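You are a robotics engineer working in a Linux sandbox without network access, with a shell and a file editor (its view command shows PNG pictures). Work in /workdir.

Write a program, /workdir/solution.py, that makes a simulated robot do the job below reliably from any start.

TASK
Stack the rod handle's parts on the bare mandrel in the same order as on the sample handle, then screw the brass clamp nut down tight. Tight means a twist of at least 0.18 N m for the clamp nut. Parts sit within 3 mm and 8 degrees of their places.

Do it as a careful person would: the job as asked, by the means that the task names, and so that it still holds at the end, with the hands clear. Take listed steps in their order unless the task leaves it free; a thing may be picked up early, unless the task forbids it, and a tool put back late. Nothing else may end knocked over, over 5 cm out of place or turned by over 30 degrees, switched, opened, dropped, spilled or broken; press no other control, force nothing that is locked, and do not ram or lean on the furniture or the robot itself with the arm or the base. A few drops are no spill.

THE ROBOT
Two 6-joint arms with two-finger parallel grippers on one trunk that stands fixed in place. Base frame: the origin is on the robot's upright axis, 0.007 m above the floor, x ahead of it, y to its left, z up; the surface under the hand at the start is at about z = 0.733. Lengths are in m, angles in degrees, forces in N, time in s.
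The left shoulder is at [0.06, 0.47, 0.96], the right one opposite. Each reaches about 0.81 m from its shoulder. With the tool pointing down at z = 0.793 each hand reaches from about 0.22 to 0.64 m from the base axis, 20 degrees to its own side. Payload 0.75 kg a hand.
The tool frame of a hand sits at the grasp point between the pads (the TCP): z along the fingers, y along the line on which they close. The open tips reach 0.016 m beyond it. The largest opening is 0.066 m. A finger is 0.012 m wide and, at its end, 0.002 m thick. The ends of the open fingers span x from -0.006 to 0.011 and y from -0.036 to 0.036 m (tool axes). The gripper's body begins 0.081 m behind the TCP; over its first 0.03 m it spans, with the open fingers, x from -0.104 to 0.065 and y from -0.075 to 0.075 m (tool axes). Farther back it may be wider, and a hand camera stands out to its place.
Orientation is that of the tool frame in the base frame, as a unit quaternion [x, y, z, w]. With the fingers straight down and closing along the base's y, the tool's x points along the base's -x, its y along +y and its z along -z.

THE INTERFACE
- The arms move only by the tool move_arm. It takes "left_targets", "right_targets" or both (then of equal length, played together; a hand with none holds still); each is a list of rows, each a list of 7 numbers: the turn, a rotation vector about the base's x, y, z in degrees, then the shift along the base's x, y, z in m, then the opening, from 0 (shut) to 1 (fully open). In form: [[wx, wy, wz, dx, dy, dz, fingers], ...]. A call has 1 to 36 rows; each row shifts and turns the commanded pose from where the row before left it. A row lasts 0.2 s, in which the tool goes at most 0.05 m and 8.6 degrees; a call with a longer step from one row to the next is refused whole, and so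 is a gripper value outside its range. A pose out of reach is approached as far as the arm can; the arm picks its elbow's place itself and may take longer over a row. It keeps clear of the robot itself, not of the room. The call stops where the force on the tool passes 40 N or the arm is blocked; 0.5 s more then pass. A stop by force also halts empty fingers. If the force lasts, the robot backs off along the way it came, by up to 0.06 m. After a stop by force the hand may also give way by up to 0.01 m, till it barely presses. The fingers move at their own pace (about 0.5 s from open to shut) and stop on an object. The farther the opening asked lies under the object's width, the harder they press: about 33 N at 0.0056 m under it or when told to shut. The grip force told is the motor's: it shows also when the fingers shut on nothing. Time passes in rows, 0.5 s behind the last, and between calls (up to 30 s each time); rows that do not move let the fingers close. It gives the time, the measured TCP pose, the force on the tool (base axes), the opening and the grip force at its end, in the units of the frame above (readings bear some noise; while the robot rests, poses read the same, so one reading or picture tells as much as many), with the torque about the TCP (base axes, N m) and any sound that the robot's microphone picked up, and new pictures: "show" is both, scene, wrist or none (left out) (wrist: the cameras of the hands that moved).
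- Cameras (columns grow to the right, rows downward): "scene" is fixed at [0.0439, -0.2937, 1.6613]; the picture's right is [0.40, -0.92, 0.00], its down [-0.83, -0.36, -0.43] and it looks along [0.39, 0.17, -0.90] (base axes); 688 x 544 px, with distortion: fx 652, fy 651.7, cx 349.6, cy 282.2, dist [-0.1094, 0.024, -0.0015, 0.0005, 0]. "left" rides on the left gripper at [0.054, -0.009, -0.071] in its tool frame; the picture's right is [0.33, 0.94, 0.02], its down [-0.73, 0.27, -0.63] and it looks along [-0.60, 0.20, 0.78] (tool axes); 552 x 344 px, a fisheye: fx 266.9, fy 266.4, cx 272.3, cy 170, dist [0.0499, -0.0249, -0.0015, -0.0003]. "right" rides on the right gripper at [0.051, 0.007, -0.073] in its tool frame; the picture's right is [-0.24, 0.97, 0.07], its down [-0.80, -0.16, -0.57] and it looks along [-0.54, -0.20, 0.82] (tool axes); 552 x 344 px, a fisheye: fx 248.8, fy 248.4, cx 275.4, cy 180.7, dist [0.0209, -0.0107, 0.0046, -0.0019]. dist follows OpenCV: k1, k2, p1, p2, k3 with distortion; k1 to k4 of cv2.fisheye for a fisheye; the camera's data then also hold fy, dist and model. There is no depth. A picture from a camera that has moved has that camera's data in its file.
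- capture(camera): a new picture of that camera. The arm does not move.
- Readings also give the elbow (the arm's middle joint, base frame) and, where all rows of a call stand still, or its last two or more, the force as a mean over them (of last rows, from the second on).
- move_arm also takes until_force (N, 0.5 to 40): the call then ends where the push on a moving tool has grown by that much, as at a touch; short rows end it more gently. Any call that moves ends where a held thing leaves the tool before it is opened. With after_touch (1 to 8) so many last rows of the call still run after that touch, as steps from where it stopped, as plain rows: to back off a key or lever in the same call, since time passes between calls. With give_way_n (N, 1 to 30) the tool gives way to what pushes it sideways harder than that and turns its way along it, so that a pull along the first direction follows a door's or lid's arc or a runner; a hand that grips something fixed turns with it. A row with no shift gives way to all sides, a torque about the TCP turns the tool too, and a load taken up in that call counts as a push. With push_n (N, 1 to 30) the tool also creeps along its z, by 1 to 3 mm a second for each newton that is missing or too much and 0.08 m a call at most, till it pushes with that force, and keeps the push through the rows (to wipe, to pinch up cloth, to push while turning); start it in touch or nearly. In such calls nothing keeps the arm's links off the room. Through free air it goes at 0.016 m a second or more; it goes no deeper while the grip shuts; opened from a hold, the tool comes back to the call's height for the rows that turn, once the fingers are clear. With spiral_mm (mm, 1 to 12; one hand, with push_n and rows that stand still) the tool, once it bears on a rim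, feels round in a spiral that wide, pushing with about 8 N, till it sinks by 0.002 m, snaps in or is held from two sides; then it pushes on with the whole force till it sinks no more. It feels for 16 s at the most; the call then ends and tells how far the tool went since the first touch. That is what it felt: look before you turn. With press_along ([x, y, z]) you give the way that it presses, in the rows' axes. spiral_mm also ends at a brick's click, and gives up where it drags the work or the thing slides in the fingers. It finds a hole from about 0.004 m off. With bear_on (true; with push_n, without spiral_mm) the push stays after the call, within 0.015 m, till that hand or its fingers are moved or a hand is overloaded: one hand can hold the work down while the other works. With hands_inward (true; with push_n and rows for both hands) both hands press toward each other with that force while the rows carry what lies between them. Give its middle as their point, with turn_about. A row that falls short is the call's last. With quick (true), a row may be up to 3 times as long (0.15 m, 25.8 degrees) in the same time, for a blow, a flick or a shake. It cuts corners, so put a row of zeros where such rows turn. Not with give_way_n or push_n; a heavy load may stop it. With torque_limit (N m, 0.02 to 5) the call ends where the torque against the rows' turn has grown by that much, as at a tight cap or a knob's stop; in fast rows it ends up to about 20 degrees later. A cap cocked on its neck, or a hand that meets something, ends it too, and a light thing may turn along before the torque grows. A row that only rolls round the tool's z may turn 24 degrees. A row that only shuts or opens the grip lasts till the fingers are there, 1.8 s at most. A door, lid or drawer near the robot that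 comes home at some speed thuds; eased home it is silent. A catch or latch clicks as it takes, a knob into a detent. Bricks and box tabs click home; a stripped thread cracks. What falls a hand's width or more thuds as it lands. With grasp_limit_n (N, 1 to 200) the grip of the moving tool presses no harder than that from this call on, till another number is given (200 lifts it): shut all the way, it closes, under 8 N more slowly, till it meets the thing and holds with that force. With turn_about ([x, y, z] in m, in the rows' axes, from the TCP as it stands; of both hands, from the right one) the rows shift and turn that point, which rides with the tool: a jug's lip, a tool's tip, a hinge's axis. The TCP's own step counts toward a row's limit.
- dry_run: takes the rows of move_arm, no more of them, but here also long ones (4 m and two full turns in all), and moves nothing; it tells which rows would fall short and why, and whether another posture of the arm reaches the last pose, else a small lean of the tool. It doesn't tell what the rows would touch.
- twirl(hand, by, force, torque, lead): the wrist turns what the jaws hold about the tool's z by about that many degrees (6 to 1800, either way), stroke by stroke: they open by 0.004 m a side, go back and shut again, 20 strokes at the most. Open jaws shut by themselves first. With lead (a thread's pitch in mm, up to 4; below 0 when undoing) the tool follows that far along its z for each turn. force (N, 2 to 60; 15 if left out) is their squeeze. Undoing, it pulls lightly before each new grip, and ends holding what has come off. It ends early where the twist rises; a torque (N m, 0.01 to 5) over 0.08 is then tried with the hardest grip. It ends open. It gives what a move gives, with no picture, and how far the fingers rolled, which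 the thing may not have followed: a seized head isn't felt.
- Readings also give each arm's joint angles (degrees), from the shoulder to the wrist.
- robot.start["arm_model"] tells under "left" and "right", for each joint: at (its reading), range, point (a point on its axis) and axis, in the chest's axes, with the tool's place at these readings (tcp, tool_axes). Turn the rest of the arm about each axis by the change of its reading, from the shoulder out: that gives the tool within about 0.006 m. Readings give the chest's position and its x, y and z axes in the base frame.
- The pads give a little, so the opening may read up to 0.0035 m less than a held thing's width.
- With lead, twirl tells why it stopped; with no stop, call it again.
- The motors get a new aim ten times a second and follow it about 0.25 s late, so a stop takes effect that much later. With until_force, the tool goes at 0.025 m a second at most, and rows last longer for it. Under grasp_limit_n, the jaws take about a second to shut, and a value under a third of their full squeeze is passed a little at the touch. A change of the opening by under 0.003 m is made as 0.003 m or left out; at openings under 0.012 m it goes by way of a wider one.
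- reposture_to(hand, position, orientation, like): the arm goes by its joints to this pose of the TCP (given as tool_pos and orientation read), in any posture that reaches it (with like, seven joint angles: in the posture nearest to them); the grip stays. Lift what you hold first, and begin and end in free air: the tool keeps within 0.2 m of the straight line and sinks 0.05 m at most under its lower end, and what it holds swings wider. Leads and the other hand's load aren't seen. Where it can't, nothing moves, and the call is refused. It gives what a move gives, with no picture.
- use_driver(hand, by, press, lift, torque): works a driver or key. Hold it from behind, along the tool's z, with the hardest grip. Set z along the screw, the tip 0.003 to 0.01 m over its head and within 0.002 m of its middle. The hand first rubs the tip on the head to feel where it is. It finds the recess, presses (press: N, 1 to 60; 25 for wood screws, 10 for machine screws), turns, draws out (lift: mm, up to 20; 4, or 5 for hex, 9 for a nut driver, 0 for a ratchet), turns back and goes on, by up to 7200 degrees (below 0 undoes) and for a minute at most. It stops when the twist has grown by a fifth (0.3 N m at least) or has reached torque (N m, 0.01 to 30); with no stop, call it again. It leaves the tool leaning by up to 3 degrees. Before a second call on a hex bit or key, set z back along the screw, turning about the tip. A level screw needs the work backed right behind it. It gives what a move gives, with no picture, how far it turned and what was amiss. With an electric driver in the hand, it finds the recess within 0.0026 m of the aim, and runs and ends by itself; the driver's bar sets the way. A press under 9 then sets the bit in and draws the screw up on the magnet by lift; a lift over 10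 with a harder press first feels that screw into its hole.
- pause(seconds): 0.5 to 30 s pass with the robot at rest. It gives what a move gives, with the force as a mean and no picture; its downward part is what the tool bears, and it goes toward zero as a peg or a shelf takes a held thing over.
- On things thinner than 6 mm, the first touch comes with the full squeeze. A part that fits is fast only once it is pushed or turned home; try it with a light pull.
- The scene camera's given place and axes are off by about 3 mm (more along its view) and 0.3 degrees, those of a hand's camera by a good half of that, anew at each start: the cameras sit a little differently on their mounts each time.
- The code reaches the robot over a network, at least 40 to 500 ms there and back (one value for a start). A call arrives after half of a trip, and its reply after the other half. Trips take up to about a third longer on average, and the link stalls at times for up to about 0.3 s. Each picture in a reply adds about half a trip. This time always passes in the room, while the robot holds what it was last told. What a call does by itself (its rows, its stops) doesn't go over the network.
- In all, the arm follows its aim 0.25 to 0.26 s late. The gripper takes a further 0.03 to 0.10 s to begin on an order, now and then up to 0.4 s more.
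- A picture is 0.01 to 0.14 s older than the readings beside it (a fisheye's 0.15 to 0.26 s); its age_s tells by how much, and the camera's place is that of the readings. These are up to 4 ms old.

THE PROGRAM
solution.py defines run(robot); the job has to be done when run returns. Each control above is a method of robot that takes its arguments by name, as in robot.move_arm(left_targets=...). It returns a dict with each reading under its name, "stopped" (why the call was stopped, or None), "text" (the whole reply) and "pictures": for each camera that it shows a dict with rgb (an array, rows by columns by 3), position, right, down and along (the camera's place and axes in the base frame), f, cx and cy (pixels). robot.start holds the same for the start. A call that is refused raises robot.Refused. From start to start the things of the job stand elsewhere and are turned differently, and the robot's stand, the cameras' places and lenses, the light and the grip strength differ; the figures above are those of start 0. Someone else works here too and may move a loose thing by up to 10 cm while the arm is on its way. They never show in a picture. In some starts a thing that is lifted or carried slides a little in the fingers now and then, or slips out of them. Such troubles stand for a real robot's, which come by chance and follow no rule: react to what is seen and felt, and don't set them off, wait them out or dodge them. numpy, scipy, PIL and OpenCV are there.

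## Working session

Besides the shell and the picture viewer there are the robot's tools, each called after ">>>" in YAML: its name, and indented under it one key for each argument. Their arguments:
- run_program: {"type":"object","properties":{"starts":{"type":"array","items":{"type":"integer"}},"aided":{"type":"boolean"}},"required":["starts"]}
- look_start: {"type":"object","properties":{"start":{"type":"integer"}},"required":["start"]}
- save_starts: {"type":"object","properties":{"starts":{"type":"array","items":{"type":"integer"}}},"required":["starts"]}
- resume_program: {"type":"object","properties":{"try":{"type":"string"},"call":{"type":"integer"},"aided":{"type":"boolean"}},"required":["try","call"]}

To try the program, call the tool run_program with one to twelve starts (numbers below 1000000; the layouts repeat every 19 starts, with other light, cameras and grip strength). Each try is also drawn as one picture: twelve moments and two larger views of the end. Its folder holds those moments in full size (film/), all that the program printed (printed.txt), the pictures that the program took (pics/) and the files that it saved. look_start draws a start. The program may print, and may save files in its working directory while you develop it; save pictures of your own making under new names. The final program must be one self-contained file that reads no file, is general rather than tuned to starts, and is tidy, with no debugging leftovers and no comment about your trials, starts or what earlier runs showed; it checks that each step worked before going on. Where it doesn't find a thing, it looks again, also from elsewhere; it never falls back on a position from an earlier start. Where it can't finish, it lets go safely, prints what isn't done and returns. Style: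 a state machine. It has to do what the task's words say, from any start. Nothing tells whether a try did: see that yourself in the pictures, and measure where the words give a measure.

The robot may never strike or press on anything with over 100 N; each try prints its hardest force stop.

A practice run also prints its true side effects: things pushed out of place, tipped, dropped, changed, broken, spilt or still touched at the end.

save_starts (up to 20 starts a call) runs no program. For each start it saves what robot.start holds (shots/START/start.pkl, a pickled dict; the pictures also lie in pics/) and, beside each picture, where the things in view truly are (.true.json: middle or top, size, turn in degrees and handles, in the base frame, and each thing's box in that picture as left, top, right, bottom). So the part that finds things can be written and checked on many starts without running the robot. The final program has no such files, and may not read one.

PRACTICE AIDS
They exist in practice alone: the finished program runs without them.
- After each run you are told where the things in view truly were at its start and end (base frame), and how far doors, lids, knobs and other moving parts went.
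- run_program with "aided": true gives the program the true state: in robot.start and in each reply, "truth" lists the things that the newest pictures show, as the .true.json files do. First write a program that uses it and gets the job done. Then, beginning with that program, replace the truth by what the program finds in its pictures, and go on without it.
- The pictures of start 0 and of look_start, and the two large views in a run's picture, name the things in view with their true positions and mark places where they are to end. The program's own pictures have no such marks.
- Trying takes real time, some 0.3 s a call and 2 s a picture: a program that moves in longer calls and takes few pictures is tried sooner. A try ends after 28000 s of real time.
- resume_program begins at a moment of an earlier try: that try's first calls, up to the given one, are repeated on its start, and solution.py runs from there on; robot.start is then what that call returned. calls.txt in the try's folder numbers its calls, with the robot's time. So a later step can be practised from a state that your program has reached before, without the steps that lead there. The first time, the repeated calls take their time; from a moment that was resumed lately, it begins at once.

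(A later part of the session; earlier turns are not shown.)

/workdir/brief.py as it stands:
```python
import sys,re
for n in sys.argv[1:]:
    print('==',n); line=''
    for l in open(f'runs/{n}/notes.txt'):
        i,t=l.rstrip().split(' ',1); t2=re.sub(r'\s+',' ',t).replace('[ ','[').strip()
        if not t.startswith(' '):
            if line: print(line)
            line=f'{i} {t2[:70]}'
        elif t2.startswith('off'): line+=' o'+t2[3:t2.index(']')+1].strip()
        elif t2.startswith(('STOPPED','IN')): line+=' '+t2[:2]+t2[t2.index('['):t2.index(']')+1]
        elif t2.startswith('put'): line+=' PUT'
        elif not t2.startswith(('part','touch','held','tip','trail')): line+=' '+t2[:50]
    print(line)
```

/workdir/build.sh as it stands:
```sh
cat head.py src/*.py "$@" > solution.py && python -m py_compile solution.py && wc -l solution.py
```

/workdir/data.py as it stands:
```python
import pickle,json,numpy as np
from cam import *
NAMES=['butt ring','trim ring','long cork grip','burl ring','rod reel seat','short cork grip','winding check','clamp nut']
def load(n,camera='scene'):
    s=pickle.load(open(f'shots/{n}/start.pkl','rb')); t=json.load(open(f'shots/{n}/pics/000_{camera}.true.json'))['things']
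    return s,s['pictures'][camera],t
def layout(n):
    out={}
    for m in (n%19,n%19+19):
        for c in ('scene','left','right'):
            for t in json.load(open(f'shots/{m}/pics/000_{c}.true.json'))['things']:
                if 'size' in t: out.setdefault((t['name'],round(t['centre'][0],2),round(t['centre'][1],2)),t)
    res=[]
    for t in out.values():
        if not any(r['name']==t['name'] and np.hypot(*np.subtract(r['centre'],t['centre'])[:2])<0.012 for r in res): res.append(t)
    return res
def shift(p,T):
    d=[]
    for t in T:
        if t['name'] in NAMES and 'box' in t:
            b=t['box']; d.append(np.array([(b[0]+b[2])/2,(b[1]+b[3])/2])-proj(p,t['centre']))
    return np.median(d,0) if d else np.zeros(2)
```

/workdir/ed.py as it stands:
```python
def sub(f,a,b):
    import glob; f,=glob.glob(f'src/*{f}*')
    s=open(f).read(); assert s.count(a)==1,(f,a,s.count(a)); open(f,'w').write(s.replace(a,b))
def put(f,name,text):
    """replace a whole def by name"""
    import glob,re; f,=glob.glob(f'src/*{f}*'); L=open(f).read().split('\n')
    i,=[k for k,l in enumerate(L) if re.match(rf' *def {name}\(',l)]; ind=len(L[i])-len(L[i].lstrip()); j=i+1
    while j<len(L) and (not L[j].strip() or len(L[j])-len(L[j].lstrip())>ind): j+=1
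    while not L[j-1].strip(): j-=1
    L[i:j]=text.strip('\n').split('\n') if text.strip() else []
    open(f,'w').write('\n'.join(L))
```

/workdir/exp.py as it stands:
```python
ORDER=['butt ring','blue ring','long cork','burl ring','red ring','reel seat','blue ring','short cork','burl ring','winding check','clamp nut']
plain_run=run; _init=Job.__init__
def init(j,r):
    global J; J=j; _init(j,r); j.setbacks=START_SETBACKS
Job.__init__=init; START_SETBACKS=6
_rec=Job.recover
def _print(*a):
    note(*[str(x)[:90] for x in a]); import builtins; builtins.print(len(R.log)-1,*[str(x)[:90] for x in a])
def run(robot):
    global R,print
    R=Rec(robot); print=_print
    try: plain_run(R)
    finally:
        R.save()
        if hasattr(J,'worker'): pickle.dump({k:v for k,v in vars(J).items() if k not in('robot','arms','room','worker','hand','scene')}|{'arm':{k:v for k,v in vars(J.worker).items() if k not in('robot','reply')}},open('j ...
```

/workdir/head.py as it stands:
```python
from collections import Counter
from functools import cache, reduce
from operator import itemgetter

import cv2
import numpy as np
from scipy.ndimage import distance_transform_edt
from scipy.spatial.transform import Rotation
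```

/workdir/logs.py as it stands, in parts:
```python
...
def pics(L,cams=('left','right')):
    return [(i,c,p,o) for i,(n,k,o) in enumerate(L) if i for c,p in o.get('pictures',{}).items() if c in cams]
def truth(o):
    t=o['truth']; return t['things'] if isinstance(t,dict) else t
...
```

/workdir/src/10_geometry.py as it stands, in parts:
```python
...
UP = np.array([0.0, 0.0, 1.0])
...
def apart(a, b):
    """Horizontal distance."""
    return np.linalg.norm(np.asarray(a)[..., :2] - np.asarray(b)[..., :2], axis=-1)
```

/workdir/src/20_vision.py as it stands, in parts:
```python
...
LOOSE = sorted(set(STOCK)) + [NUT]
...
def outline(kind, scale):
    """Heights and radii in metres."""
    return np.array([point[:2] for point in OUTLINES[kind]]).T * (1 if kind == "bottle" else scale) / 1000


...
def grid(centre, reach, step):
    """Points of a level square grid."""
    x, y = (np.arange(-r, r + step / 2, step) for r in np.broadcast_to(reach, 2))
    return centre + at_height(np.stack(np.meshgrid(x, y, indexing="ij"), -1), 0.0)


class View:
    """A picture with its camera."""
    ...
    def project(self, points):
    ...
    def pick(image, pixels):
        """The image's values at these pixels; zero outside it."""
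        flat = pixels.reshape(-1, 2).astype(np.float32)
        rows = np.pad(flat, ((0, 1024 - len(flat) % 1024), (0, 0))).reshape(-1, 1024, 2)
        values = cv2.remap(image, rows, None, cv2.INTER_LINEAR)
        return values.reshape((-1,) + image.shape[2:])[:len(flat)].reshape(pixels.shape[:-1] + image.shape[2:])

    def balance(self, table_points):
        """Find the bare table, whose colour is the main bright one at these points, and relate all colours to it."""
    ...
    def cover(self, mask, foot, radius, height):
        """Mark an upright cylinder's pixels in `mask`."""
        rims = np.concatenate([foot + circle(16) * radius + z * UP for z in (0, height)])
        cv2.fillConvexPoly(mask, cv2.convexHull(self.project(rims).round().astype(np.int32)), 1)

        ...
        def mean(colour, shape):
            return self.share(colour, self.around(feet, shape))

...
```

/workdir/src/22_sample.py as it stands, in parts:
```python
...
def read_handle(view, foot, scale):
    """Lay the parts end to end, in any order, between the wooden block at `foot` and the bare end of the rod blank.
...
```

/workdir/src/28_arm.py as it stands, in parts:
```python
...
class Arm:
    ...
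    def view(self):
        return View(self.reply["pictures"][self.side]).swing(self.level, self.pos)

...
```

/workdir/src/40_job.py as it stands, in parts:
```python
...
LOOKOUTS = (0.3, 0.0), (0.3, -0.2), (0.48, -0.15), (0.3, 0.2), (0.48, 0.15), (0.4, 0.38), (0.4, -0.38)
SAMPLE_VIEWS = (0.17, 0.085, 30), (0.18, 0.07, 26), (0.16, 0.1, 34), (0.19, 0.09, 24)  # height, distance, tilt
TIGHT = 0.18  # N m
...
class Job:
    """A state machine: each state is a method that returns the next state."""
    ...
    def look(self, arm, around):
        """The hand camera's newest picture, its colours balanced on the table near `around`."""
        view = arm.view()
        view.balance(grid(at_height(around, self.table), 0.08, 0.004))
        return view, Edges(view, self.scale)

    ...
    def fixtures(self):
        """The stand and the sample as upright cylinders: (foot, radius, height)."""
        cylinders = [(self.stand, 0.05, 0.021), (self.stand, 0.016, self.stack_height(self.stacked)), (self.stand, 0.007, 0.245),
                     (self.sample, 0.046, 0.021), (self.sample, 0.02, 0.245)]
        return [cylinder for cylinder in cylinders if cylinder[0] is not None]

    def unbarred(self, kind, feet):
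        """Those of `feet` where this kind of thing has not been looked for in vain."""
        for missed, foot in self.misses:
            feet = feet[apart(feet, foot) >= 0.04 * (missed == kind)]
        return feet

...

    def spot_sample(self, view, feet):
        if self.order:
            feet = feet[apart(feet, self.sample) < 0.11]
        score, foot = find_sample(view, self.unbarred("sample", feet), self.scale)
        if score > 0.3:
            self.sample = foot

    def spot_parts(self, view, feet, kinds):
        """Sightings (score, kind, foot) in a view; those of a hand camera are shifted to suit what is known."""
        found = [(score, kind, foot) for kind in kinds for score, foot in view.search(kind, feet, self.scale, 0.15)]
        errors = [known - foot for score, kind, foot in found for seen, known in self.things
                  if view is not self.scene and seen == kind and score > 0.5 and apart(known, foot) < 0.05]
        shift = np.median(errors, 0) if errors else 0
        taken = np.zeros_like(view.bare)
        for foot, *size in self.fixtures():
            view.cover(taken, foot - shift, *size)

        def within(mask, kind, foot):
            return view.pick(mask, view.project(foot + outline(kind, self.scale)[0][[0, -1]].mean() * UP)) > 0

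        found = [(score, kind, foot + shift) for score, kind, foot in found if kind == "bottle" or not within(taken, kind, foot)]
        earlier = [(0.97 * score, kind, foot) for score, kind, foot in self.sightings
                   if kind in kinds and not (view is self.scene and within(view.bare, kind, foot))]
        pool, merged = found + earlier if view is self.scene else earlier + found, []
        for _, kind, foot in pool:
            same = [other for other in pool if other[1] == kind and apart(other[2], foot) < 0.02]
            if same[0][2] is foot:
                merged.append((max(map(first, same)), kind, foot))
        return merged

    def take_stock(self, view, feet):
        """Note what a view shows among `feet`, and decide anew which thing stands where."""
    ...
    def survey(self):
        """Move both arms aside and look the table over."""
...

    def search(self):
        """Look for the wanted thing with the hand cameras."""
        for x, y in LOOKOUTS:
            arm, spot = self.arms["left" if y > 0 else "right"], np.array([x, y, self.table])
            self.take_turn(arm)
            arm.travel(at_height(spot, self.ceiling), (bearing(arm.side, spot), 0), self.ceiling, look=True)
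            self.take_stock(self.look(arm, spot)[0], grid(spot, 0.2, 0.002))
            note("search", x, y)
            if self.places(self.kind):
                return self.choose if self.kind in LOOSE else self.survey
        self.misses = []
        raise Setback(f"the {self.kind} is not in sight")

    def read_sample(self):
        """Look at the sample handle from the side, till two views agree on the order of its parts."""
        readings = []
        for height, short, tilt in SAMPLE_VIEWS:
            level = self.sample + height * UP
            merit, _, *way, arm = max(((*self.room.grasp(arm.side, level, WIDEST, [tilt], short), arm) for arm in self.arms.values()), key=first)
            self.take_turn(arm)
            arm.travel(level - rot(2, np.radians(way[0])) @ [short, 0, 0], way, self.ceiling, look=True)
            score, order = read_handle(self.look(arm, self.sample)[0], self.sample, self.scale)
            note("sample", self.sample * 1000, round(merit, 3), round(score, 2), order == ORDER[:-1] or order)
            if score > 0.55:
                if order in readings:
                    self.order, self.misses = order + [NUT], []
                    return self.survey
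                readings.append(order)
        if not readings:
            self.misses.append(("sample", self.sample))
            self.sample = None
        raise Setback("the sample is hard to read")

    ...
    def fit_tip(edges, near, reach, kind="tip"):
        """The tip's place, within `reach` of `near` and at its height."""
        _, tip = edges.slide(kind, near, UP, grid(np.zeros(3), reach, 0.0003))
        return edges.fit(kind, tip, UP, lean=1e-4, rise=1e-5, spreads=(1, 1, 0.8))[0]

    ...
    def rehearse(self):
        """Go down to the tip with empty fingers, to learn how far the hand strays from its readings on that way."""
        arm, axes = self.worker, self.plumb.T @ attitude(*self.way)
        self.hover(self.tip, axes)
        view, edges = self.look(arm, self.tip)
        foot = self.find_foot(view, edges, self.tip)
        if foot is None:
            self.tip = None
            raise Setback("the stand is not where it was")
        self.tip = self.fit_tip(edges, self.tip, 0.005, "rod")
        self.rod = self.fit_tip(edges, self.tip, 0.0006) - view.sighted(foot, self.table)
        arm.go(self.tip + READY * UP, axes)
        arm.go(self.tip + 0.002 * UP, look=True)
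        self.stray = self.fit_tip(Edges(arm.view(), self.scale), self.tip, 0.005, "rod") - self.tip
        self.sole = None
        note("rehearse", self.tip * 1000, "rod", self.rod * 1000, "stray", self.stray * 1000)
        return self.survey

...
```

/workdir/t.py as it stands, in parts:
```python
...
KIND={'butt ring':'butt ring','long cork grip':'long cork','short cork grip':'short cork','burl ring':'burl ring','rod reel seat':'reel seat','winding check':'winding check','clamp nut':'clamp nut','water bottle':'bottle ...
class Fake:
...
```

```bash
cd /workdir && export OMP_NUM_THREADS=1 && cat > e.py <<'E'
from ed import *
put('job','spot_sample','''
    def spot_sample(self, view, feet, least=0.45):
        for _, self.sample in view.search("sample", self.unbarred("sample", feet[::2, ::2]), self.scale, least):
            return True
        return False
''')
put('job','spot_parts','''
    def spot_parts(self, view, feet, kinds):
        """Sightings (score, kind, foot) in a view, merged with the earlier ones whose place is not shown empty."""
        taken = np.zeros_like(view.bare)
        for cylinder in self.fixtures():
            view.cover(taken, *cylinder)

        def within(mask, kind, foot):
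            return view.pick(mask, view.project(foot + outline(kind, self.scale)[0][[0, -1]].mean() * UP)) > 0

        found = [(score, kind, foot) for kind in kinds for score, foot in view.search(kind, feet, self.scale, 0.15)
                 if kind == "bottle" or not within(taken, kind, foot)]
        earlier = [(0.97 * score, kind, foot) for score, kind, foot in self.sightings
                   if kind in kinds and not (view is self.scene and within(view.bare, kind, foot))]
        pool, merged = found + earlier if view is self.scene else earlier + found, []
        for _, kind, foot in pool:
            same = [other for other in pool if other[1] == kind and apart(other[2], foot) < 0.02]
            if same[0][2] is foot:
                merged.append((max(map(first, same)), kind, foot))
        return merged
''')
sub('job','''            self.take_stock(self.look(arm, spot)[0], grid(spot, 0.2, 0.002))
''','''            self.take_stock(self.register(self.look(arm, spot)[0]), grid(spot, 0.2, 0.002))
''')
sub('job','''    def search(self):''','''    def register(self, view):
        """Shift a hand camera's view so that it agrees with the known places of things."""
        errors = [known - foot for kind, known in self.things if kind in LOOSE
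                  for _, foot in view.search(kind, grid(known, 0.046, 0.002), self.scale, 0.5)[:1]]
        view.pos = view.pos + np.median(errors or [0], 0)
        return view

    def search(self):''')
sub('job','''            score, order = read_handle(self.look(arm, self.sample)[0], self.sample, self.scale)
''','''            view = self.look(arm, self.sample)[0]
            if not self.spot_sample(view, grid(self.sample, 0.05, 0.002), 0.3):
                continue
            score, order = read_handle(view, self.sample, self.scale)
''')
sub('job','if score > 0.55:','if score > 0.4:')
sub('job','(0.17, 0.085, 30), (0.18, 0.07, 26), (0.16, 0.1, 34), (0.19, 0.09, 24)','(0.19, 0.095, 25), (0.17, 0.085, 29), (0.18, 0.075, 25), (0.16, 0.1, 32)')
sub('job','self.tip = self.fit_tip(edges, self.tip, 0.005, "rod")','self.tip = self.fit_tip(edges, self.tip, 0.004, "rod")')
sub('job','self.tip, 0.005, "rod") - self.tip','self.tip, 0.0018, "rod") - self.tip')
E
python e.py; cat > t14.py <<'E'
from t import *
def judge(j,T):
    got=j.things+[('stand',j.stand),('sample',j.sample)]; o=[]; e=[]
    for t in T:
        k=KIND.get(t['name'])
        if not k: continue
        m=[(kk,f) for kk,f in got if f is not None and apart(f,t['centre'])<(0.03 if k in('bottle','sample') else 0.018)]
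        if not any(kk==k or k=='trim' and kk in('blue ring','red ring') for kk,f in m): o.append(k[:5]+(':'+m[0][0][:5] if m else ''))
    o+=['+'+k[:5] for k,f in got if f is not None and all(apart(f,t['centre'])>0.02 for t in T)]
    return ' '.join(o) or '.'
def one(d):
    L=log(d[5:]); P=pics(L,('scene',)); j=Job(Fake(L[0][2],P[-1][2])); j.park=lambda a:0; S=pickle.load(open(d+'/job.pkl','rb')); j.table,j.scale=S['table'],S['scale']; j.order=[1]
    T={}
    for _,_,o in L:
        if o.get('pictures'):
            for t in truth(o):
                if 'size' in t: T[t['name'],round(t['centre'][0],2),round(t['centre'][1],2)]=t
    T=list(T.values()); j.survey(); out=[judge(j,T)]
    for (x,y),(i,c,p,o) in zip(LOOKOUTS,pics(L)[-5:]):
        v=View(p); spot=np.array([x,y,j.table]); v.balance(grid(spot,0.08,0.004)); j.take_stock(j.register(v),grid(spot,0.2,0.002)); out.append(judge(j,T))
    j.survey(); out.append(judge(j,T))
    return d[9:]+f" scale {j.scale-[t for t in T if t['name']=='mandrel stand'][0]['size'][2]/0.242:.3f} "+' | '.join(out)
print(*Pool(2).map(one,sorted(glob.glob('runs/027*'))),sep='\n')
E
python t14.py
```

```text
start0 scale -0.009 . | . | . | . | . | . | .
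start1 scale -0.009 . | . | . | . | . | . | .
start10 scale 0.000 sampl | burl  sampl | sampl | sampl | . | . | .
start2 scale -0.019 . | . | . | . | . | . | .
start3 scale 0.009 windi sampl +windi | windi sampl +windi | butt  windi sampl +butt  +windi | butt  windi sampl +butt  +windi | . | . | .
start5 scale -0.004 butt :reel  reel :butt  | . | butt :reel  reel :butt  | butt :reel  reel :butt  | . | . | butt :reel  reel :butt 
start6 scale -0.013 . | . | . | . | . | . | .
start7 scale -0.006 sampl | . | long :short short:long  | long :short short:long  | long :short short:long  | long :short short:long  | .
start8 scale -0.017 . | . | . | reel  +reel  | reel  +reel  | . | .
start9 scale -0.005 butt  reel :butt  | . | . | . | . | . | .
```

```bash
cd /workdir && sh build.sh dev.py exp.py
```

```text
1389 solution.py
```

>>> run_program:
  starts: [1,2,3,5,7,9,10]
  aided: true

```text
start 1: the program ran to its end; ended at 1224 s after 722 calls; force stops 0; side effects: none; picture: runs/028_start1/film.png
truly, at the start (base frame, m): mandrel stand middle [0.495, -0.032, 0.851], turned -100.0 degrees; butt ring middle [0.403, -0.186, 0.745], turned 86.0 degrees; trim ring middle [0.416, 0.036, 0.743], turned -79.0 degrees; long cork grip middle [0.374, -0.03, 0.761], turned -119.0 degrees; burl ring middle [0.414, -0.073, 0.744], turned -5.0 degrees; trim ring middle [0.399, -0.286, 0.743], turned -75.0 degrees; rod reel seat middle [0.453, -0.29, 0.767], turned -1.0 degrees; trim ring middle [0.452, -0.131, 0.743], turned 85.0 degrees; short cork grip middle [0.48, 0.049, 0.751], turned -9.0 degrees; burl ring middle [0.457, -0.187, 0.744], turned -167.0 degrees; winding check middle [0.524, -0.181, 0.744], turned -33.0 degrees; clamp nut middle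 [0.346, -0.112, 0.746], turned -76.0 degrees; sample rod handle middle [0.531, 0.113, 0.853], turned -87.0 degrees; lid middle [0.608, -0.029, 0.949], turned -99.0 degrees; water bottle middle [0.608, -0.029, 0.845], turned -99.0 degrees; power switch middle [0.686, -0.524, 0.841], turned to 12.0 degrees (shut -12.0, open 12.0)
truly, at the end (base frame, m): mandrel stand middle [0.497, -0.024, 0.851], turned -116.0 degrees; butt ring middle [0.497, -0.024, 0.766], turned -61.0 degrees; trim ring middle [0.497, -0.024, 0.902], turned -95.0 degrees; long cork grip middle [0.497, -0.024, 0.802], turned 85.0 degrees; burl ring middle [0.498, -0.024, 0.935], turned -169.0 degrees; trim ring middle [0.497, -0.024, 0.839], turned -42.0 degrees; rod reel seat middle [0.497, -0.024, 0.87], turned -25.0 degrees; trim ring middle [0.497, -0.024, 0.776], turned 64.0 degrees; short cork grip middle [0.497, -0.024, 0.917], turned 90.0 degrees; burl ring middle [0.497, -0.024, 0.829], turned -172.0 degrees; winding check middle [0.497, -0.024, 0.945], turned -160.0 degrees; clamp nut middle [0.497, -0.024, 0.964], turned -44.0 degrees
truly, parts that move: power switch turns from -12 (shut) to 12 (open) degrees: 12 at the start, 12 to 12 on the way, 12 at the end; jog button slides from 0 (shut) to 4 (open) mm: -0 at the start, -0 to -0 on the way, -0 at the end; speed dial turns from 0 (shut) to 240 (open) degrees: 0 at the start, 0 to 0 on the way, 0 at the end
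667 Setback: out of reach
722 Done: the handle is stacked and the nut is tight.

start 2: the program ran to its end; ended at 2232 s after 1280 calls; force stops 0; side effects: none; picture: runs/028_start2/film.png
truly, at the start (base frame, m): mandrel stand middle [0.291, 0.022, 0.843], turned -55.0 degrees; butt ring middle [0.321, 0.192, 0.737], turned 96.0 degrees; trim ring middle [0.202, -0.009, 0.734], turned 155.0 degrees; long cork grip middle [0.399, -0.223, 0.753], turned 8.0 degrees; burl ring middle [0.346, -0.211, 0.736], turned 38.0 degrees; trim ring middle [0.396, 0.006, 0.734], turned -174.0 degrees; rod reel seat middle [0.342, -0.068, 0.758], turned 106.0 degrees; trim ring middle [0.276, -0.171, 0.734], turned 116.0 degrees; short cork grip middle [0.248, 0.175, 0.742], turned 125.0 degrees; burl ring middle [0.313, -0.129, 0.736], turned -115.0 degrees; winding check middle [0.328, 0.234, 0.735], turned -33.0 degrees; clamp nut middle [0.405, -0.089, 0.737], turned 160.0 degrees; lid middle [0.465, 0.068, 0.94], turned -45.0 degrees; water bottle middle [0.465, 0.068, 0.837], turned -45.0 degrees; sample rod handle middle [0.393, 0.184, 0.845], turned -95.0 degrees; spooler plug middle [0.534, 0.163, 0.792], turned -88.0 degrees
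truly, at the end (base frame, m): mandrel stand middle [0.296, 0.024, 0.843], turned -83.0 degrees; butt ring middle [0.296, 0.024, 0.757], turned 155.0 degrees; trim ring middle [0.296, 0.024, 0.894], turned 5.0 degrees; long cork grip middle [0.296, 0.024, 0.794], turned 64.0 degrees; burl ring middle [0.296, 0.024, 0.928], turned -121.0 degrees; trim ring middle [0.296, 0.024, 0.831], turned -166.0 degrees; rod reel seat middle [0.296, 0.024, 0.863], turned 13.0 degrees; trim ring middle [0.297, 0.025, 0.768], turned 59.0 degrees; short cork grip middle [0.296, 0.024, 0.91], turned -121.0 degrees; burl ring middle [0.296, 0.024, 0.822], turned 27.0 degrees; winding check middle [0.296, 0.024, 0.938], turned -114.0 degrees; clamp nut middle [0.296, 0.024, 0.95], turned -42.0 degrees; take-up spool middle [0.53, -0.605, 0.814], turned -18.0 degrees; motor shaft middle [0.545, -0.561, 0.814], turned to -0.0 degrees (shut 0.0, open 360.0); power switch middle [0.577, -0.414, 0.832], turned to 12.0 degrees (shut -12.0, open 12.0)
truly, parts that move: power switch turns from -12 (shut) to 12 (open) degrees: 12 at the start, 12 to 12 on the way, 12 at the end; jog button slides from 0 (shut) to 4 (open) mm: -0 at the start, -0 to -0 on the way, -0 at the end; speed dial turns from 0 (shut) to 240 (open) degrees: 0 at the start, 0 to 0 on the way, 0 at the end; motor shaft turns from 0 (shut) to 360 (open) degrees: -0 at the start, -0 to -0 on the way, -0 at the end; run switch turns from -22 (shut) to 22 (open) degrees: -22 at the start, -22 to -22 on the way, -22 at the end; drag knob turns from 0 (shut) to 240 (open) degrees: 120 at the start, 120 to 120 on the way, 120 at the end
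318 Setback: the long cork has slipped
1008 Setback: the clamp nut is not where it was
1013 Setback: the clamp nut is not where it was
1026 Setback: the clamp nut is not in sight
1262 Setback: the nut is not on the mandrel
1267 Setback: the nut is not on the mandrel
1272 Setback: the clamp nut is not where it was
1277 Setback: the clamp nut is not where it was
1280 Not done: still to be put on the mandrel: clamp nut
1280 Not done: the nut is not tight.

start 3: the program ran to its end; ended at 219 s after 66 calls; force stops 1, the hardest at 45 N; side effects: none; picture: runs/028_start3/film.png
truly, at the start (base frame, m): mandrel stand middle [0.326, 0.091, 0.861], turned -179.0 degrees; butt ring middle [0.322, 0.218, 0.756], turned 141.0 degrees; trim ring middle [0.227, 0.274, 0.753], turned 33.0 degrees; long cork grip middle [0.401, -0.023, 0.771], turned 21.0 degrees; burl ring middle [0.299, -0.044, 0.755], turned 168.0 degrees; trim ring middle [0.332, 0.011, 0.753], turned 10.0 degrees; rod reel seat middle [0.357, -0.065, 0.777], turned -52.0 degrees; trim ring middle [0.229, 0.105, 0.753], turned 64.0 degrees; short cork grip middle [0.22, -0.026, 0.761], turned -18.0 degrees; burl ring middle [0.355, -0.178, 0.755], turned -120.0 degrees; winding check middle [0.241, 0.193, 0.754], turned 10.0 degrees; clamp nut middle [0.291, -0.097, 0.756], turned 14.0 degrees; lid middle [0.514, 0.112, 0.959], turned -112.0 degrees; sample rod handle middle [0.408, 0.226, 0.863], turned -102.0 degrees; water bottle middle [0.514, 0.112, 0.856], turned -112.0 degrees; spooler plug middle [0.526, 0.206, 0.811], turned -91.0 degrees
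truly, at the end (base frame, m): mandrel stand middle [0.326, 0.091, 0.861], turned -179.0 degrees; butt ring middle [0.351, 0.279, 0.756], turned 137.0 degrees; trim ring middle [0.227, 0.274, 0.753], turned 33.0 degrees; long cork grip middle [0.401, -0.023, 0.771], turned 21.0 degrees; burl ring middle [0.299, -0.044, 0.755], turned 168.0 degrees; trim ring middle [0.332, 0.011, 0.753], turned 10.0 degrees; rod reel seat middle [0.357, -0.065, 0.777], turned -52.0 degrees; trim ring middle [0.229, 0.105, 0.753], turned 64.0 degrees; short cork grip middle [0.22, -0.026, 0.761], turned -18.0 degrees; burl ring middle [0.355, -0.178, 0.755], turned -120.0 degrees; winding check middle [0.241, 0.193, 0.754], turned 10.0 degrees; clamp nut middle [0.291, -0.097, 0.756], turned 14.0 degrees; take-up spool middle [0.485, -0.562, 0.833], turned -21.0 degrees; motor shaft middle [0.502, -0.518, 0.833], turned to -0.0 degrees (shut 0.0, open 360.0); line guide middle [0.574, -0.53, 0.851], slid to 0.0 (shut -0.05, open 0.036); power switch middle [0.541, -0.374, 0.851], turned to 12.0 degrees (shut -12.0, open 12.0)
truly, parts that move: power switch turns from -12 (shut) to 12 (open) degrees: 12 at the start, 12 to 12 on the way, 12 at the end; motor shaft turns from 0 (shut) to 360 (open) degrees: -0 at the start, -0 to -0 on the way, -0 at the end; jog button slides from 0 (shut) to 4 (open) mm: -0 at the start, -0 to -0 on the way, -0 at the end; speed dial turns from 0 (shut) to 240 (open) degrees: 0 at the start, 0 to 0 on the way, 0 at the end; line guide slides from -50 (shut) to 36 (open) mm: 0 at the start, 0 to 0 on the way, 0 at the end
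24 Setback: the butt ring is not where it was
30 Setback: the butt ring is not where it was
35 Setback: the butt ring is not where it was
40 Setback: the butt ring is not where it was
45 Setback: the butt ring is not where it was
51 Setback: the butt ring is not where it was
57 Setback: the butt ring is not where it was
63 Setback: stopped in row 22 (left hand): the force on the tool passed its limit at 45 N (the reading
66 Not done: still to be put on the mandrel: butt ring, blue ring, blue ring, red ring, burl ring, burl ring, long cork, short cork, re
66 Not done: the nut is not tight.

start 5: the program ran to its end; ended at 2685 s after 1495 calls; force stops 0; side effects: none; picture: runs/028_start5/film.png
truly, at the start (base frame, m): mandrel stand middle [0.445, 0.085, 0.845], turned -88.0 degrees; butt ring middle [0.357, 0.129, 0.739], turned -90.0 degrees; trim ring middle [0.332, 0.245, 0.737], turned -132.0 degrees; long cork grip middle [0.494, -0.076, 0.755], turned -145.0 degrees; burl ring middle [0.316, 0.098, 0.738], turned 60.0 degrees; trim ring middle [0.502, -0.132, 0.737], turned -14.0 degrees; rod reel seat middle [0.334, -0.202, 0.761], turned -134.0 degrees; trim ring middle [0.328, 0.044, 0.737], turned -38.0 degrees; short cork grip middle [0.36, 0.005, 0.745], turned 12.0 degrees; burl ring middle [0.387, -0.081, 0.738], turned -167.0 degrees; winding check middle [0.332, -0.058, 0.737], turned 144.0 degrees; clamp nut middle [0.452, -0.06, 0.74], turned -98.0 degrees; power switch middle [0.702, -0.372, 0.835], turned to 12.0 degrees (shut -12.0, open 12.0); jog button middle [0.703, -0.37, 0.809], slid to -0.0 (shut 0.0, open 0.004); speed dial middle [0.736, -0.374, 0.834], turned to 0.0 degrees (shut 0.0, open 240.0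); sample rod handle middle [0.462, 0.199, 0.846], turned -98.0 degrees
truly, at the end (base frame, m): mandrel stand middle [0.411, 0.102, 0.845], turned 146.0 degrees; butt ring middle [0.411, 0.102, 0.76], turned -47.0 degrees; trim ring middle [0.411, 0.101, 0.77], turned -77.0 degrees; long cork grip middle [0.411, 0.101, 0.796], turned 135.0 degrees; burl ring middle [0.411, 0.101, 0.823], turned -45.0 degrees; trim ring middle [0.411, 0.101, 0.832], turned 180.0 degrees; rod reel seat middle [0.411, 0.101, 0.873], turned 108.0 degrees; trim ring middle [0.411, 0.102, 0.905], turned -173.0 degrees; short cork grip middle [0.411, 0.102, 0.92], turned 63.0 degrees; burl ring middle [0.411, 0.101, 0.938], turned 34.0 degrees; winding check middle [0.411, 0.101, 0.841], turned -90.0 degrees; clamp nut middle [0.411, 0.102, 0.956], turned -7.0 degrees
truly, parts that move: power switch turns from -12 (shut) to 12 (open) degrees: 12 at the start, 12 to 12 on the way, 12 at the end; jog button slides from 0 (shut) to 4 (open) mm: -0 at the start, -0 to -0 on the way, -0 at the end; speed dial turns from 0 (shut) to 240 (open) degrees: 0 at the start, 0 to 0 on the way, 0 at the end
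18 Setback: the butt ring is not where it was
24 Setback: the butt ring is not where it was
59 Setback: the butt ring is not where it was
910 Setback: stopped in row 17 (left hand): the held thing left the tool; the commanded pose is now the
1211 Setback: the nut is not on the mandrel
1492 Setback: the nut is not on the mandrel
1495 Not done: the nut is not tight.

start 7: the program ran to its end; ended at 1127 s after 651 calls; force stops 2, the hardest at 49 N; side effects: none; picture: runs/028_start7/film.png
truly, at the start (base frame, m): mandrel stand middle [0.428, -0.012, 0.859], turned -84.0 degrees; butt ring middle [0.261, -0.008, 0.751], turned -162.0 degrees; trim ring middle [0.458, -0.115, 0.748], turned -72.0 degrees; long cork grip middle [0.438, -0.264, 0.767], turned -30.0 degrees; burl ring middle [0.356, 0.059, 0.75], turned -177.0 degrees; trim ring middle [0.409, -0.15, 0.748], turned -169.0 degrees; rod reel seat middle [0.319, -0.036, 0.773], turned 80.0 degrees; trim ring middle [0.438, -0.182, 0.748], turned -142.0 degrees; short cork grip middle [0.288, -0.178, 0.757], turned -169.0 degrees; burl ring middle [0.3, 0.063, 0.75], turned 5.0 degrees; winding check middle [0.297, -0.252, 0.749], turned 3.0 degrees; clamp nut middle [0.316, -0.107, 0.752], turned 165.0 degrees; lid middle [0.566, -0.051, 0.954], turned -99.0 degrees; water bottle middle [0.566, -0.051, 0.851], turned -99.0 degrees; soaking tub middle [0.564, -0.193, 0.782], turned -90.0 degrees; sample rod handle middle [0.475, 0.088, 0.86], turned -82.0 degrees
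truly, at the end (base frame, m): mandrel stand middle [0.428, -0.012, 0.859], turned -84.0 degrees; butt ring middle [0.428, -0.012, 0.772], turned 35.0 degrees; trim ring middle [0.428, -0.012, 0.911], turned -10.0 degrees; long cork grip middle [0.428, -0.011, 0.809], turned -96.0 degrees; burl ring middle [0.428, -0.012, 0.945], turned 179.0 degrees; trim ring middle [0.429, -0.012, 0.846], turned -78.0 degrees; rod reel seat middle [0.428, -0.012, 0.878], turned 78.0 degrees; trim ring middle [0.428, -0.012, 0.782], turned -57.0 degrees; short cork grip middle [0.428, -0.012, 0.927], turned 177.0 degrees; burl ring middle [0.429, -0.012, 0.837], turned -12.0 degrees; winding check middle [0.428, -0.012, 0.955], turned 44.0 degrees; clamp nut middle [0.51, 0.014, 0.752], turned -162.0 degrees; motor shaft middle [0.563, -0.667, 0.828], turned to -0.0 degrees (shut 0.0, open 360.0); take-up spool middle [0.547, -0.711, 0.828], turned -20.0 degrees
truly, parts that move: power switch turns from -12 (shut) to 12 (open) degrees: 12 at the start, 12 to 12 on the way, 12 at the end; jog button slides from 0 (shut) to 4 (open) mm: -0 at the start, -0 to -0 on the way, -0 at the end; motor shaft turns from 0 (shut) to 360 (open) degrees: -0 at the start, -0 to -0 on the way, -0 at the end
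487 Setback: stopped in row 4 (right hand): the held thing left the tool; the commanded pose is now the
566 Setback: the clamp nut is not where it was
573 Setback: the clamp nut is out of reach
579 Setback: the clamp nut is out of reach
591 Setback: the clamp nut is not in sight
633 Setback: stopped in row 8 (right hand): the held thing left the tool; the commanded pose is now the
642 Setback: stopped in row 4 (right hand): the force on the tool passed its limit at 43 N (the reading
648 Setback: stopped in row 4 (right hand): the force on the tool passed its limit at 49 N (the reading
651 Not done: still to be put on the mandrel: clamp nut
651 Not done: the nut is not tight.

start 9: the program ran to its end; ended at 909 s after 518 calls; force stops 0; side effects: none; picture: runs/028_start9/film.png
truly, at the start (base frame, m): mandrel stand middle [0.335, 0.164, 0.865], turned 124.0 degrees; butt ring middle [0.494, 0.084, 0.753], turned -103.0 degrees; trim ring middle [0.37, -0.043, 0.75], turned 23.0 degrees; long cork grip middle [0.487, 0.04, 0.769], turned 65.0 degrees; burl ring middle [0.452, 0.127, 0.752], turned -7.0 degrees; trim ring middle [0.477, -0.022, 0.75], turned -3.0 degrees; rod reel seat middle [0.396, -0.132, 0.775], turned -150.0 degrees; trim ring middle [0.325, 0.009, 0.75], turned 67.0 degrees; short cork grip middle [0.519, 0.159, 0.758], turned -17.0 degrees; burl ring middle [0.531, -0.089, 0.752], turned -4.0 degrees; winding check middle [0.359, -0.162, 0.751], turned 16.0 degrees; clamp nut middle [0.434, -0.078, 0.753], turned 162.0 degrees; lid middle [0.575, 0.104, 0.956], turned -124.0 degrees; water bottle middle [0.575, 0.104, 0.852], turned -124.0 degrees; soaking tub middle [0.636, -0.058, 0.781], turned -89.0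 degrees; sample rod handle middle [0.481, 0.246, 0.867], turned -82.0 degrees
truly, at the end (base frame, m): mandrel stand middle [0.335, 0.164, 0.865], turned 124.0 degrees; butt ring middle [0.335, 0.163, 0.774], turned 49.0 degrees; trim ring middle [0.37, -0.043, 0.75], turned 23.0 degrees; long cork grip middle [0.335, 0.164, 0.813], turned 177.0 degrees; burl ring middle [0.336, 0.164, 0.843], turned 45.0 degrees; trim ring middle [0.336, 0.163, 0.853], turned 71.0 degrees; rod reel seat middle [0.397, -0.133, 0.775], turned -150.0 degrees; trim ring middle [0.336, 0.163, 0.785], turned 21.0 degrees; short cork grip middle [0.519, 0.159, 0.758], turned -17.0 degrees; burl ring middle [0.531, -0.089, 0.752], turned -4.0 degrees; winding check middle [0.359, -0.162, 0.751], turned 16.0 degrees; clamp nut middle [0.434, -0.078, 0.753], turned 162.0 degrees
truly, parts that move: power switch turns from -12 (shut) to 12 (open) degrees: 12 at the start, 12 to 12 on the way, 12 at the end; jog button slides from 0 (shut) to 4 (open) mm: -0 at the start, -0 to -0 on the way, -0 at the end
17 Setback: the butt ring is not where it was
480 Setback: the reel seat is not where it was
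485 Setback: the reel seat is not where it was
490 Setback: the reel seat is not where it was
497 Setback: the reel seat is not where it was
503 Setback: the reel seat is not where it was
510 Setback: the reel seat is not where it was
515 Setback: the reel seat is not where it was
518 Not done: still to be put on the mandrel: blue ring, burl ring, short cork, reel seat, winding check, clamp nut
518 Not done: the nut is not tight.

start 10: the program ran to its end; ended at 1545 s after 864 calls; force stops 0; side effects: none; picture: runs/028_start10/film.png
truly, at the start (base frame, m): mandrel stand middle [0.268, -0.17, 0.86], turned 179.0 degrees; butt ring middle [0.245, 0.068, 0.748], turned 139.0 degrees; trim ring middle [0.2, 0.023, 0.745], turned 144.0 degrees; long cork grip middle [0.377, -0.158, 0.765], turned 80.0 degrees; burl ring middle [0.31, 0.124, 0.747], turned -41.0 degrees; trim ring middle [0.363, -0.052, 0.745], turned 5.0 degrees; rod reel seat middle [0.365, 0.036, 0.771], turned 70.0 degrees; trim ring middle [0.275, 0.034, 0.745], turned -176.0 degrees; short cork grip middle [0.239, 0.217, 0.754], turned 41.0 degrees; burl ring middle [0.266, -0.014, 0.747], turned 94.0 degrees; winding check middle [0.363, 0.089, 0.746], turned -47.0 degrees; clamp nut middle [0.214, -0.037, 0.749], turned -28.0 degrees; lid middle [0.511, 0.075, 0.951], turned -109.0 degrees; water bottle middle [0.511, 0.075, 0.848], turned -109.0 degrees; power switch middle [0.527, -0.408, 0.844], turned to 12.0 degrees (shut -12.0, open 12.0); jog button middle [0.528, -0.406, 0.817], slid to -0.0 (shut 0.0, open 0.004)
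truly, at the end (base frame, m): mandrel stand middle [0.267, -0.177, 0.86], turned 164.0 degrees; butt ring middle [0.268, -0.177, 0.77], turned -64.0 degrees; trim ring middle [0.267, -0.178, 0.913], turned -81.0 degrees; long cork grip middle [0.267, -0.178, 0.808], turned 141.0 degrees; burl ring middle [0.267, -0.177, 0.949], turned -45.0 degrees; trim ring middle [0.267, -0.178, 0.847], turned -92.0 degrees; rod reel seat middle [0.267, -0.178, 0.88], turned 16.0 degrees; trim ring middle [0.267, -0.177, 0.781], turned -92.0 degrees; short cork grip middle [0.267, -0.178, 0.93], turned 89.0 degrees; burl ring middle [0.267, -0.177, 0.837], turned 168.0 degrees; winding check middle [0.267, -0.178, 0.959], turned -73.0 degrees; clamp nut middle [0.267, -0.177, 0.972], turned -160.0 degrees; take-up spool middle [0.46, -0.592, 0.825], turned -24.0 degrees; motor shaft middle [0.479, -0.55, 0.825], turned to -0.0 degrees (shut 0.0, open 360.0); line guide middle [0.551, -0.565, 0.843], slid to 0.0 (shut -0.05, open 0.036); power switch middle [0.527, -0.408, 0.844], turned to 12.0 degrees (shut -12.0, open 12.0)
truly, parts that move: power switch turns from -12 (shut) to 12 (open) degrees: 12 at the start, 12 to 12 on the way, 12 at the end; jog button slides from 0 (shut) to 4 (open) mm: -0 at the start, -0 to -0 on the way, -0 at the end; speed dial turns from 0 (shut) to 240 (open) degrees: 0 at the start, 0 to 0 on the way, 0 at the end; run switch turns from -22 (shut) to 22 (open) degrees: -22 at the start, -22 to -22 on the way, -22 at the end; motor shaft turns from 0 (shut) to 360 (open) degrees: -0 at the start, -0 to -0 on the way, -0 at the end; line guide slides from -50 (shut) to 36 (open) mm: 0 at the start, 0 to 0 on the way, 0 at the end
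24 Setback: the butt ring is not where it was
381 Setback: out of reach
864 Done: the handle is stacked and the nut is tight.
```

```bash
cd /workdir && python brief.py 028_start1 | cut -c1-230 | head -30; awk '$1>=640' runs/028_start1/notes.txt | grep -v trail | tr -s ' ' | cut -c1-200 | tail -32
```

```text
== 028_start1
6 tip [494.9 -28.5 965.9] scale 0.922 table 0.7428 [-2.4 -1.1 0. ] [45. 
9 rehearse [496. -29. 965.9] rod [0.1 -1. 223.1] stray [0.1 0.2 0. ]
12 sample [522.3 115. 742.8] 0.03 0.59 True
13 sample [524.3 113. 742.8] 0.03 0.61 True
15 butt ring right [396.5 -184. ] [170. 21.] 0.017 0.029 o[-1.1 -1.2 -2.2] ST[0.1 -0.2 3.5] IN[-0.9 0.4 -12.4] top 0.0 0.6
51 blue ring right [446.3 -129.1] [91. 21.] 0.026 0.034 o[-9. 0.5 -2.2] o[0. 2. -2.2] IN[0.4 -0.3 -10. ] top 0.0 0.96
91 long cork right [367.8 -28.4] [145. 21.] 0.011 0.024 o[0.2 -1.1 -2.2] IN[-0.2 -0.1 -14.7] top 0.88 0.0
121 burl ring right [449.8 -185.1] [-64. 21.] 0.023 0.04 o[-0.1 1.2 -2.2] ST[0.6 -0.4 -0.5] IN[0.2 -0.3 -9.1] top 0.0 0.81
156 red ring right [392.5 -284.3] [-31. 21.] 0.012 0.041 o[-0.5 -2.6 -2.2] IN[0.8 -0.1 -8.6] top 0.11 0.83
183 reel seat right [447.1 -288. ] [-5. 21.] 0.029 0.094 o[-3.4 -0.7 -2.2] SLID [-0.6 -0.9 0.6] IN[0.1 -0.5 -16.1] top 0.02 0.87
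210 blue ring right [410.5 37.3] [25. 21.] 0.014 0.028 o[0.4 0.6 -2.2] IN[-0. -0.1 -8.8] top 0.05 0.85
237 short cork left [473.8 50.2] [-15. 30.] 1.0 0.016 o[-3.9 3. -3. ] o[1.9 -3. -3. ] PUT
289 short cork right [362.9 41.1] [119. 21.] 0.016 0.037 o[-0.7 -2.5 -2.2] ST[0.6 -0.2 -0.8] IN[-0.4 -0.3 -15.5] top 0.79 0.05
329 burl ring right [407.5 -71.9] [79. 21.] 0.015 0.025 o[-1.1 -1.4 -2.2] ST[0.4 0.4 0.1] IN[-0.5 -0.5 -10.5] top 0.0 0.72
365 winding check right [516.8 -178.5] [-57. 21.] 0.024 0.029 o[2.3 0.8 -2.2] IN[0.1 0.4 -12. ] SLID [1.9 1.2 -4.5] SLID [-2.4 -1.6 5.1] IN[0.5 -0.2 -11. ] SLID [1.9 1.4 -4.9] SLID [-2.3 -1.2 4.7] IN[-0.2 -0.2 -10.9] SLID [2.6 1.3
436 winding check right [399.5 -133.5] [95. 21.] 0.022 0.037 o[1.2 -1.8 -2.2] SLID [-4.8 -1.2 7.3] ST[-0.6 -0. -6.8] ST[1.4 0.2 0.3] SLID [-0.9 0. 0. ] ST[0.9 -0.7 -1.9] IN[0.4 -0.5 -8.6] top 0.0 0.76
491 clamp nut right [340. -110.5] [182. 21.] 0.015 0.05 o[-3.4 -1.7 -2.2] IN[0.2 0.1 -6. ] top 0.26 0.36 nut [-1.2 -0.6 -4.7] [3.7 1.4 -49.7] 0.9 nut [-1.2 -1.2 -4.3] [-6. -6.3 3. ] 0.81 nut [-0.7 -1.9 -5.4] [-4.8 -2.7 -6.2] 0.65 
533 centre [-4.1 -2.6 -4.8] stopped in row 13 (right hand): the torque grew by nut [-1.3 -1.8 -5.6] [-2.3 -1.5 6.3] 0.81 nut [-2.8 -1.9 -4.2] [-1.8 -2.6 7.7] 0.77
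539 centre [1.6 1.7 -4.9]
572 tighten [0.01, 0.03, -0.0, 0.01, -0.0, -0.01] [0.01, 0.01, 0.03, -0.02 nut [-0.9 -1.8 -5. ] [-2.7 -2. 19.2] 0.87 nut [-2.8 -1.3 -4.4] [-3.7 -2.9 18.2] 0.8
576 centre [2.8 3.6 -4.7] stopped in row 14 (right hand): the torque grew by nut [-1.3 -1. -5.3] [-7. -1.3 26.8] 0.86 nut [-3.2 -1.1 -4.4] [-6.9 -3.3 27.6] 0.73
582 centre [0.6 4.8 -4.9]
618 tighten [0.05, 0.03, 0.04, -0.0, 0.02, 0.04] [-0.03, -0.03, -0.01, -0. nut [-1.5 -0.6 -4.6] [-6.6 -2.6 46.8] 0.77 nut [-2.8 -1. -4.4] [-4. -7.2 45. ] 0.77
622 centre [5.1 4.9 -4.5] stopped in row 16 (right hand): the torque grew by nut [-0.5 5.9 -5. ] [-8.6 -1. 53.6] 0.83 nut [-1.8 5. -4.5] [-7.1 -4.1 54.3] 0.77
628 centre [3.7 8.1 -4.7]
663 tighten [0.03, 0.03, 0.05, 0.02, -0.02, 0.03] [-0.01, -0.03, -0.02, -0 nut [1.6 7.4 -4.9] [-9.5 -1.2 71. ] 0.59 nut [0. 7.8 -4.7] [-7.5 -6.2 69.5] 0.71
667 Setback: out of reach nut [0.5 -1.1 -5.7] [1.4 8.9 -48.5] 0.89 nut [-0.3 -1.9 -5. ] [-1.5 -4. 11. ] 0.81 nut [1. -3.5 -5.3] [-3.6 -5.7 1. ] 0.82 nut [-1.1 -3.3 -4.4] [-4.7 -5.9 19.9] 0.75
679 centre [0.8 -0.3 -4.8] stopped in row 15 (right hand): the torque grew by nut [-0.2 -3.9 -5.8] [-6. -2.4 -1.4] 0.82 nut [-1.6 -3.3 -4.4] [-4.5 -3.3 -0.1] 0.76
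685 centre [-3.2 -0.8 -5.1]
663 tighten [0.03, 0.03, 0.05, 0.02, -0.02, 0.03] [-0.01, -0.03, -0.02, -0.01, 0.01, -0.01, 0.04, 0.06, 0.04, 0.03, 0.08, 0.19, 0.24, 0.17, 0.21] 10.2
665 nut [ 1.6 7.4 -4.9] [-9.5 -1.2 71. ] 0.59
666 nut [ 0. 7.8 -4.7] [-7.5 -6.2 69.5] 0.71
667 Setback: out of reach
672 tip [0.2 8.9 0. ] [-0.6 1.4 0. ] False
672 nut [ 0.5 -1.1 -5.7] [ 1.4 8.9 -48.5] 0.89
674 nut [-0.3 -1.9 -5. ] [-1.5 -4. 11. ] 0.81
677 nut [ 1. -3.5 -5.3] [-3.6 -5.7 1. ] 0.82
678 nut [-1.1 -3.3 -4.4] [-4.7 -5.9 19.9] 0.75
679 centre [ 0.8 -0.3 -4.8]
681 stopped in row 15 (right hand): the torque grew by the amount asked; the commanded pose is now the measured one 25
683 nut [-0.2 -3.9 -5.8] [-6. -2.4 -1.4] 0.82
684 nut [-1.6 -3.3 -4.4] [-4.5 -3.3 -0.1] 0.76
685 centre [-3.2 -0.8 -5.1]
719 tighten [0.04, -0.01, 0.03, 0.01, 0.03, 0.03] [0.01, -0.04, -0.02, -0.02, 0.0, -0.01, -0.02, 0.05, 0.04, 0.06, 0.04, 0.1, 0.2, 0.27, 0.33] 9.9
722 Done: the handle is stacked and the nut is tight.
```

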